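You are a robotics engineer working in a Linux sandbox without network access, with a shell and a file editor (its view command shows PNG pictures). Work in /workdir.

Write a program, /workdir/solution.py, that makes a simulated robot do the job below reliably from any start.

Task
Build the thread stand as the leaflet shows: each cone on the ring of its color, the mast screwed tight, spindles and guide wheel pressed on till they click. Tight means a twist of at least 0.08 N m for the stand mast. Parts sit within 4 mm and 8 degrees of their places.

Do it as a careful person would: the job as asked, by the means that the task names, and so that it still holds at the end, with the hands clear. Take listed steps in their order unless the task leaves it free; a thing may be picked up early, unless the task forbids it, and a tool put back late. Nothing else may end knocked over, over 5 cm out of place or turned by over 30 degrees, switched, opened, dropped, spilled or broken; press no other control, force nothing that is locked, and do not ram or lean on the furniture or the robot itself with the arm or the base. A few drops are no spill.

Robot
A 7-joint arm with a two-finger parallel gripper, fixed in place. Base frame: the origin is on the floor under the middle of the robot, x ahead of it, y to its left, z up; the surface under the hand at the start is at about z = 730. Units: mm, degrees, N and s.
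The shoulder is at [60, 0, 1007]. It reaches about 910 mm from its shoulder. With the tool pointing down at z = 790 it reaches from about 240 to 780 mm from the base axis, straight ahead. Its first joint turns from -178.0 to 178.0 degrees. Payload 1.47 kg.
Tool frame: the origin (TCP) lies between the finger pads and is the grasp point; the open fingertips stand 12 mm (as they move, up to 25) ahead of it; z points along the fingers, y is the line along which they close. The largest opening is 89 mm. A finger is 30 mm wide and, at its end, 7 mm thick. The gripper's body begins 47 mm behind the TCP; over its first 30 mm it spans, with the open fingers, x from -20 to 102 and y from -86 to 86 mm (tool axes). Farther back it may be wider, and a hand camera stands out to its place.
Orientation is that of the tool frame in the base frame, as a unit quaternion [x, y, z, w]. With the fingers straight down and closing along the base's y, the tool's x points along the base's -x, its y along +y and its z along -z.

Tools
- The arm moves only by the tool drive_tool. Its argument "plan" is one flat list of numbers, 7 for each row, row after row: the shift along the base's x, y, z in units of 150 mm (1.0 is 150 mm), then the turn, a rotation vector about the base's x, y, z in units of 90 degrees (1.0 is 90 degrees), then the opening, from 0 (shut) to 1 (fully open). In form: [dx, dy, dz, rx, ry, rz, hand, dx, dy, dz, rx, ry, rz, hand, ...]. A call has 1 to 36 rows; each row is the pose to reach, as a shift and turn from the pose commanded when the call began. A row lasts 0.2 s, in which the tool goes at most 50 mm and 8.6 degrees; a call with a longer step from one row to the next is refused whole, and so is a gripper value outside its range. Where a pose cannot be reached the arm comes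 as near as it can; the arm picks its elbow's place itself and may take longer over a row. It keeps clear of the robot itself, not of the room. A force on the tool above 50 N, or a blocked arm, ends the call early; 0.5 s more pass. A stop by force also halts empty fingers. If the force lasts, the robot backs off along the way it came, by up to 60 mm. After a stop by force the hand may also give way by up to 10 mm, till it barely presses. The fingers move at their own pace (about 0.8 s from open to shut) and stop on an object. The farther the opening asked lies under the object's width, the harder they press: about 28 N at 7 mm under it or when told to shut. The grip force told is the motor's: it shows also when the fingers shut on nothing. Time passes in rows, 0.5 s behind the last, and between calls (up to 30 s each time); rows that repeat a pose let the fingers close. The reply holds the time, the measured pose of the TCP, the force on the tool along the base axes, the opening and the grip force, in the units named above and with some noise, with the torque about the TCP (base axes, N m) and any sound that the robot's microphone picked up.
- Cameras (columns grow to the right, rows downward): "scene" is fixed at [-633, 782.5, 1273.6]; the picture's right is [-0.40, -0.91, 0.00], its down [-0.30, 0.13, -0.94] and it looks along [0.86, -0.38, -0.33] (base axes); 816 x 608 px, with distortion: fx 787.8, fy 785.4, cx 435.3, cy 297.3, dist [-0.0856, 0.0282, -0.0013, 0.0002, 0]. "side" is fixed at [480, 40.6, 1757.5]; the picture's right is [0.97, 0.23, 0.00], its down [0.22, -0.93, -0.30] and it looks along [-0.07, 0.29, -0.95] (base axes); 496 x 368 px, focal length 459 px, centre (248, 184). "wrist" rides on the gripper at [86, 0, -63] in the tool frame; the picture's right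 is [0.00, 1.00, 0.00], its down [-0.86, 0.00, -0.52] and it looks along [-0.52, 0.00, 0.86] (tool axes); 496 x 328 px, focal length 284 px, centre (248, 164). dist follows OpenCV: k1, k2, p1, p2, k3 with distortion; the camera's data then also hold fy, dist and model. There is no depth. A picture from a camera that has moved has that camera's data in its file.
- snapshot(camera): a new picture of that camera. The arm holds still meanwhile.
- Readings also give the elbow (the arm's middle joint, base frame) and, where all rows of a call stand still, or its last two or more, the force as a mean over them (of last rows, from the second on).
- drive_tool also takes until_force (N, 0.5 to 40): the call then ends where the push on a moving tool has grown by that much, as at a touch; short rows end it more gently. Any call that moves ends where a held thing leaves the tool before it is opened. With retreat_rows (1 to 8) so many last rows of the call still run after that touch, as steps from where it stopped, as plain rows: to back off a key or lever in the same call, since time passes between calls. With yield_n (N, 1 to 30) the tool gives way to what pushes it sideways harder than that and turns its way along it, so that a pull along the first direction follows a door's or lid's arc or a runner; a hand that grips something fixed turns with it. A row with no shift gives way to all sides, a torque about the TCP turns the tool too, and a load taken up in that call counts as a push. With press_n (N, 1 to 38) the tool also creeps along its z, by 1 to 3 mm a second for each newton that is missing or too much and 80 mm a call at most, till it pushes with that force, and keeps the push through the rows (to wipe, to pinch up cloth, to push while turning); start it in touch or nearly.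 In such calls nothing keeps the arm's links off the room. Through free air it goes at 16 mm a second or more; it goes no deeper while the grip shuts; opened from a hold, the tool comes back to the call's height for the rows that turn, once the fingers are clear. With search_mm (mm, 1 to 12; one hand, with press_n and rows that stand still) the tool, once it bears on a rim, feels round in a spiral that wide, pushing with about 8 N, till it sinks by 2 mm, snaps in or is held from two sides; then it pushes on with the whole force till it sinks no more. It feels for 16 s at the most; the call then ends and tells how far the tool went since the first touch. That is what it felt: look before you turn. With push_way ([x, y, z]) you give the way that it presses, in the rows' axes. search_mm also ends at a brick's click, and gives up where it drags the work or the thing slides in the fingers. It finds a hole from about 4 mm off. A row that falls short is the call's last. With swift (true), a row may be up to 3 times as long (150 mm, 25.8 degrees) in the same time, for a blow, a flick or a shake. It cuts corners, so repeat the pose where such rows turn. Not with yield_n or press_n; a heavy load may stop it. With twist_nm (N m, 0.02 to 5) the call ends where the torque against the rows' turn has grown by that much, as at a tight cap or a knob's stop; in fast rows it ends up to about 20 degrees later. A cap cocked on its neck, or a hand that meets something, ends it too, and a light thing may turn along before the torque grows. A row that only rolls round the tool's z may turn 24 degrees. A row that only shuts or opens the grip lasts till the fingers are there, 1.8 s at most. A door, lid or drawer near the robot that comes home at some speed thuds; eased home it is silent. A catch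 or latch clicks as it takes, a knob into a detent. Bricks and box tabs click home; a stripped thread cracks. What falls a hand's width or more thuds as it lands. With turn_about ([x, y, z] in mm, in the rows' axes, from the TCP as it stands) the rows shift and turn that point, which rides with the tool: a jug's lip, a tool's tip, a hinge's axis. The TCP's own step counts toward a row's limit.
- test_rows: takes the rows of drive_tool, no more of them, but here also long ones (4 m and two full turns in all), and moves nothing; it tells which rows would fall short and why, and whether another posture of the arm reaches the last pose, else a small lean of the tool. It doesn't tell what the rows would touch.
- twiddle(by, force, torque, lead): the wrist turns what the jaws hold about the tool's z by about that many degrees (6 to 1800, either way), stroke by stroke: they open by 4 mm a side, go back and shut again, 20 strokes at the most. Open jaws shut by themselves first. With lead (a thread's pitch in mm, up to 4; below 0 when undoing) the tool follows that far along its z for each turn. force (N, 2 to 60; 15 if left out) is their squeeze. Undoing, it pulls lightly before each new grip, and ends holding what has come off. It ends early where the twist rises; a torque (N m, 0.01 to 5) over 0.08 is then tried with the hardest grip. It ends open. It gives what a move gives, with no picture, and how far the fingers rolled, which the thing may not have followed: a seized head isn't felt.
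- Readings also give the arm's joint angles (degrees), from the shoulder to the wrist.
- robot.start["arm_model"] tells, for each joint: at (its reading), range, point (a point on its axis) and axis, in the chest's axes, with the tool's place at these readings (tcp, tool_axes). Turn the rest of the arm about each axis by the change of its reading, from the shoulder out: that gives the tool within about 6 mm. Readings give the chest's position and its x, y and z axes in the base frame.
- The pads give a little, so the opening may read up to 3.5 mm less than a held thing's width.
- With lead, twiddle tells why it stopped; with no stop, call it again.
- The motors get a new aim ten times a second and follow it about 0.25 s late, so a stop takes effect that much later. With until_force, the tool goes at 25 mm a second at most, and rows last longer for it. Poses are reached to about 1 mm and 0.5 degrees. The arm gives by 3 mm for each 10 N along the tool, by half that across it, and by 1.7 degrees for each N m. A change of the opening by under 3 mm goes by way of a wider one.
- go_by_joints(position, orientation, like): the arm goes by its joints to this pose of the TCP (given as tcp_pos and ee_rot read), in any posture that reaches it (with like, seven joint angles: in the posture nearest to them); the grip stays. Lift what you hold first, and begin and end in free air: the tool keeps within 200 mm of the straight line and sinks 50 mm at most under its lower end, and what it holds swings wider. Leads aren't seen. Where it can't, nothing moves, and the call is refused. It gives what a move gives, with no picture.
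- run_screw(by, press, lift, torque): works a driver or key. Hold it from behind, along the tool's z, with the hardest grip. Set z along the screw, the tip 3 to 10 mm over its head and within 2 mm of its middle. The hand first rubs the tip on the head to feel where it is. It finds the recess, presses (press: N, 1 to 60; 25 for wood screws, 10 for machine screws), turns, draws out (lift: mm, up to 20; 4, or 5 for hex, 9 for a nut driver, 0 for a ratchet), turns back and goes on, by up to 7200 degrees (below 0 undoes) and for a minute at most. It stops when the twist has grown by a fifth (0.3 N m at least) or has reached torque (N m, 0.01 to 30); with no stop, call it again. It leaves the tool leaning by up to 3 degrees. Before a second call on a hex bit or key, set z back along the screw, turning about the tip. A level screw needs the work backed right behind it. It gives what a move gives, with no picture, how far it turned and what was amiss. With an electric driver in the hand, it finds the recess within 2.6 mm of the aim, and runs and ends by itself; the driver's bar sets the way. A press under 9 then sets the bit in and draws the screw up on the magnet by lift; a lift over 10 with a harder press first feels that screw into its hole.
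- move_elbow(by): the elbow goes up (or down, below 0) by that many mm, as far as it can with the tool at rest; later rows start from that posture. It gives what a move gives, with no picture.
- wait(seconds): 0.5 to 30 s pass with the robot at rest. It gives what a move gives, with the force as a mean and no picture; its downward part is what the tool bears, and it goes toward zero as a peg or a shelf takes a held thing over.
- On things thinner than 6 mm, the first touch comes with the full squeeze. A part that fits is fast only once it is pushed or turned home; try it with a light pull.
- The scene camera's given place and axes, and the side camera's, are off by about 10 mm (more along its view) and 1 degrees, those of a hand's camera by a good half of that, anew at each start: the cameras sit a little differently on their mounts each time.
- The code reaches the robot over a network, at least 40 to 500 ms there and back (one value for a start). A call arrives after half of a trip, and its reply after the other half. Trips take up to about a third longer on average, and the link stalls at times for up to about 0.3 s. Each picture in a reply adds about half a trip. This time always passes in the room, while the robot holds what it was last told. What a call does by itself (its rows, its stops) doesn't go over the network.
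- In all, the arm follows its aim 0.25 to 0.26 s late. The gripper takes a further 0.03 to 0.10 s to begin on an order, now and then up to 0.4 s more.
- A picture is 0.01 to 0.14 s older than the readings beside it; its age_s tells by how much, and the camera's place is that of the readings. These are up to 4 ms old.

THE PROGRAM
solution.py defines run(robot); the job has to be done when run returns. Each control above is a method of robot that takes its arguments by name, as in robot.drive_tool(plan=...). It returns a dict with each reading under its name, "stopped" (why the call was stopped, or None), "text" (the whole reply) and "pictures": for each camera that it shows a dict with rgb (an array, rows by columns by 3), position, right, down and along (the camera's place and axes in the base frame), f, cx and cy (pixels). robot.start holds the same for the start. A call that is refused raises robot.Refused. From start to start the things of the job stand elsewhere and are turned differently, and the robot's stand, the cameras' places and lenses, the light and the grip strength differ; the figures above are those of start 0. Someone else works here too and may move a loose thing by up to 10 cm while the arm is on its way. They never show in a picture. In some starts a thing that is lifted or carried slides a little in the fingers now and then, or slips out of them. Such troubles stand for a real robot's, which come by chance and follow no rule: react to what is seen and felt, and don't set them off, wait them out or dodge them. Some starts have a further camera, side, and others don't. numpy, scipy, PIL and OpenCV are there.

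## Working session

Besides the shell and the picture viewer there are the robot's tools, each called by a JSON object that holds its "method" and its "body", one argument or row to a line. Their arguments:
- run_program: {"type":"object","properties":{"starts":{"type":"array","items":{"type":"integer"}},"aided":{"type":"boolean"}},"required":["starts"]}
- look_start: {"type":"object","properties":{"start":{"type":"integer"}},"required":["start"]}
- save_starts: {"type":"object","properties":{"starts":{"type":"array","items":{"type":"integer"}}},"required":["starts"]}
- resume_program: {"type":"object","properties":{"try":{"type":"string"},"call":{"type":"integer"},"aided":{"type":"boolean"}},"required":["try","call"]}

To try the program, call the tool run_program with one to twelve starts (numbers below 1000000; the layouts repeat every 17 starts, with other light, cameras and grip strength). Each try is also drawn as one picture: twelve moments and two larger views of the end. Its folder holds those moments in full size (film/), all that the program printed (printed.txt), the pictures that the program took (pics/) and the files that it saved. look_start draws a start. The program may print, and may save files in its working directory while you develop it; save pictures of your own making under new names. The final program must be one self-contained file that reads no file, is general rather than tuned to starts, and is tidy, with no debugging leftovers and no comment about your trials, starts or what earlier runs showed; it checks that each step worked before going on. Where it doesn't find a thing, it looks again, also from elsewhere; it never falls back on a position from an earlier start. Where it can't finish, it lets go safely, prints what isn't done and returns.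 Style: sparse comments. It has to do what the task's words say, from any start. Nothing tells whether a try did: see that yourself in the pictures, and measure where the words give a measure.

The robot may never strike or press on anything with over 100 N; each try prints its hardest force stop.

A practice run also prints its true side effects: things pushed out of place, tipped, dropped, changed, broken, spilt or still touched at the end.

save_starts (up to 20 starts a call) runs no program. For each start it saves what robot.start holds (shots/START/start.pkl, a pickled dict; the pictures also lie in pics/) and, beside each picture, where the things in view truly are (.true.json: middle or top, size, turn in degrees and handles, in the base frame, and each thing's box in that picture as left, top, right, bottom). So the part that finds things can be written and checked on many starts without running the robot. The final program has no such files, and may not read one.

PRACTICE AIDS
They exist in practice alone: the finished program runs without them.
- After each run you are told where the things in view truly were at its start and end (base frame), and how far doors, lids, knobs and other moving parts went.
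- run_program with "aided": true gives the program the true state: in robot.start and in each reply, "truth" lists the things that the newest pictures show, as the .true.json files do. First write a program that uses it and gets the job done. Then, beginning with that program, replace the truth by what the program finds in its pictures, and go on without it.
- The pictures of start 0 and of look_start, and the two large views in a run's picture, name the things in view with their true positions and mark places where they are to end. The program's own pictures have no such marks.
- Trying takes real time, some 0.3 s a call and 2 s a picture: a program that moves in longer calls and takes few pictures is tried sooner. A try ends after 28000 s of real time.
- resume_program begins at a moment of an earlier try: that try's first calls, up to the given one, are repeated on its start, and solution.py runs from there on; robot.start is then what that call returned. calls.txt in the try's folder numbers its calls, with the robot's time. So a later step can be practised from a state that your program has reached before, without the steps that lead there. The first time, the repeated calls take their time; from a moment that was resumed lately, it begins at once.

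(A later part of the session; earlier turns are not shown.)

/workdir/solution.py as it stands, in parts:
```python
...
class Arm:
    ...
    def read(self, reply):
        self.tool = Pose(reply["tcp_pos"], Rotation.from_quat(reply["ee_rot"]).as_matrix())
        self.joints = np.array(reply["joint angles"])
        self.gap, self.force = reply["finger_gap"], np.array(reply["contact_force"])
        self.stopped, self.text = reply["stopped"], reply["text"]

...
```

View /workdir/tmp/o.jpg

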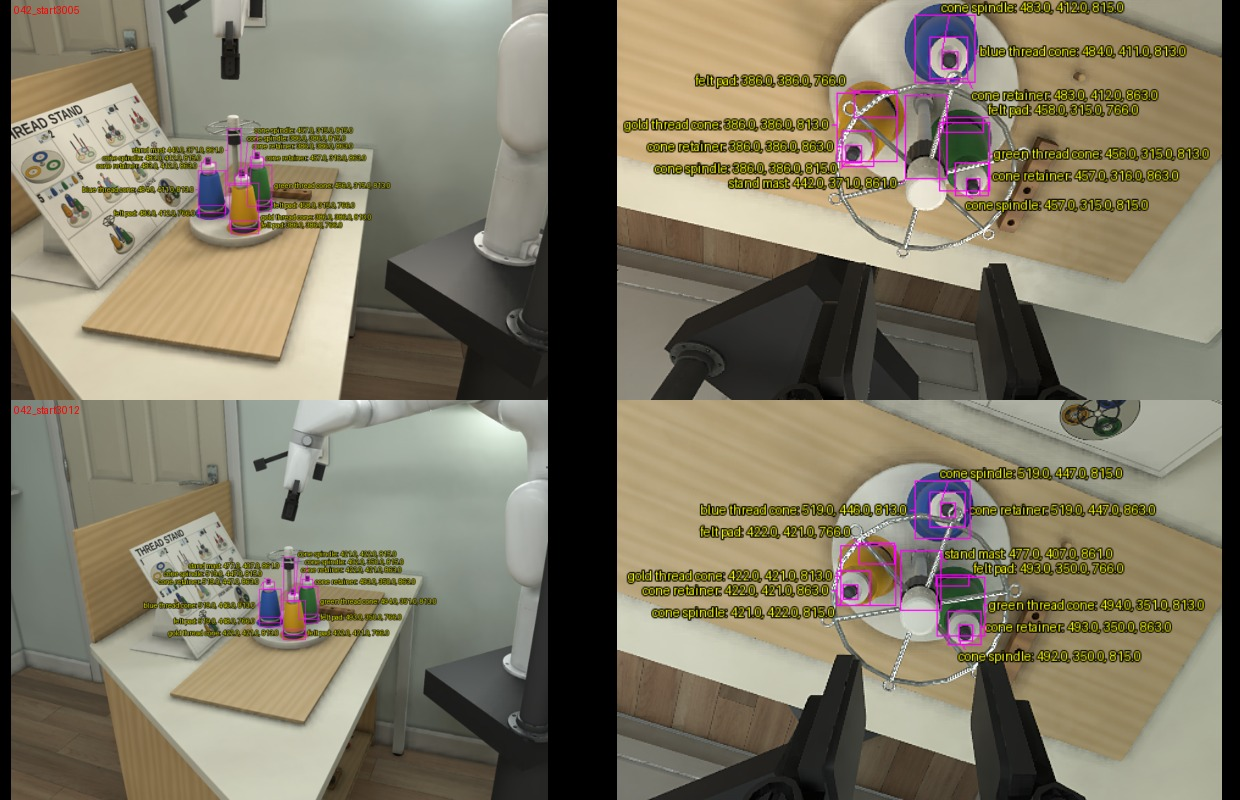

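```bash
cd /workdir && cmp solution.py runs/042_start3005/solution.py && echo same; python3 -c "import ast;ast.parse(open('solution.py').read());print('ok')"; grep -n "#" solution.py | head -60
```

```text
same
ok
291:# The base's frame lies in the middle of its top, with x toward the blue ring.
299:# The board's frame lies in the middle of its top, with y toward the leaflet.
304:# The leaflet is an A3 card; its frame lies in the middle of its lower edge.
310:# entry: how far over its home a part meets its post. drop: how far over its home it may be let go.
524:# Hue, its tolerance, and the saturations between which a pixel begins to count.
1057:# In the board's frame: the table's backboard along y, and the wall along x.
1388:# Where to try when a part bears on its post's end: across the fingers, and along their line.
1391:# Each push's force, and how far the part must have sunk for the next push to follow.
1799:            # If a wide part is gone, fingers that shut all the way swing forward into the table.
```

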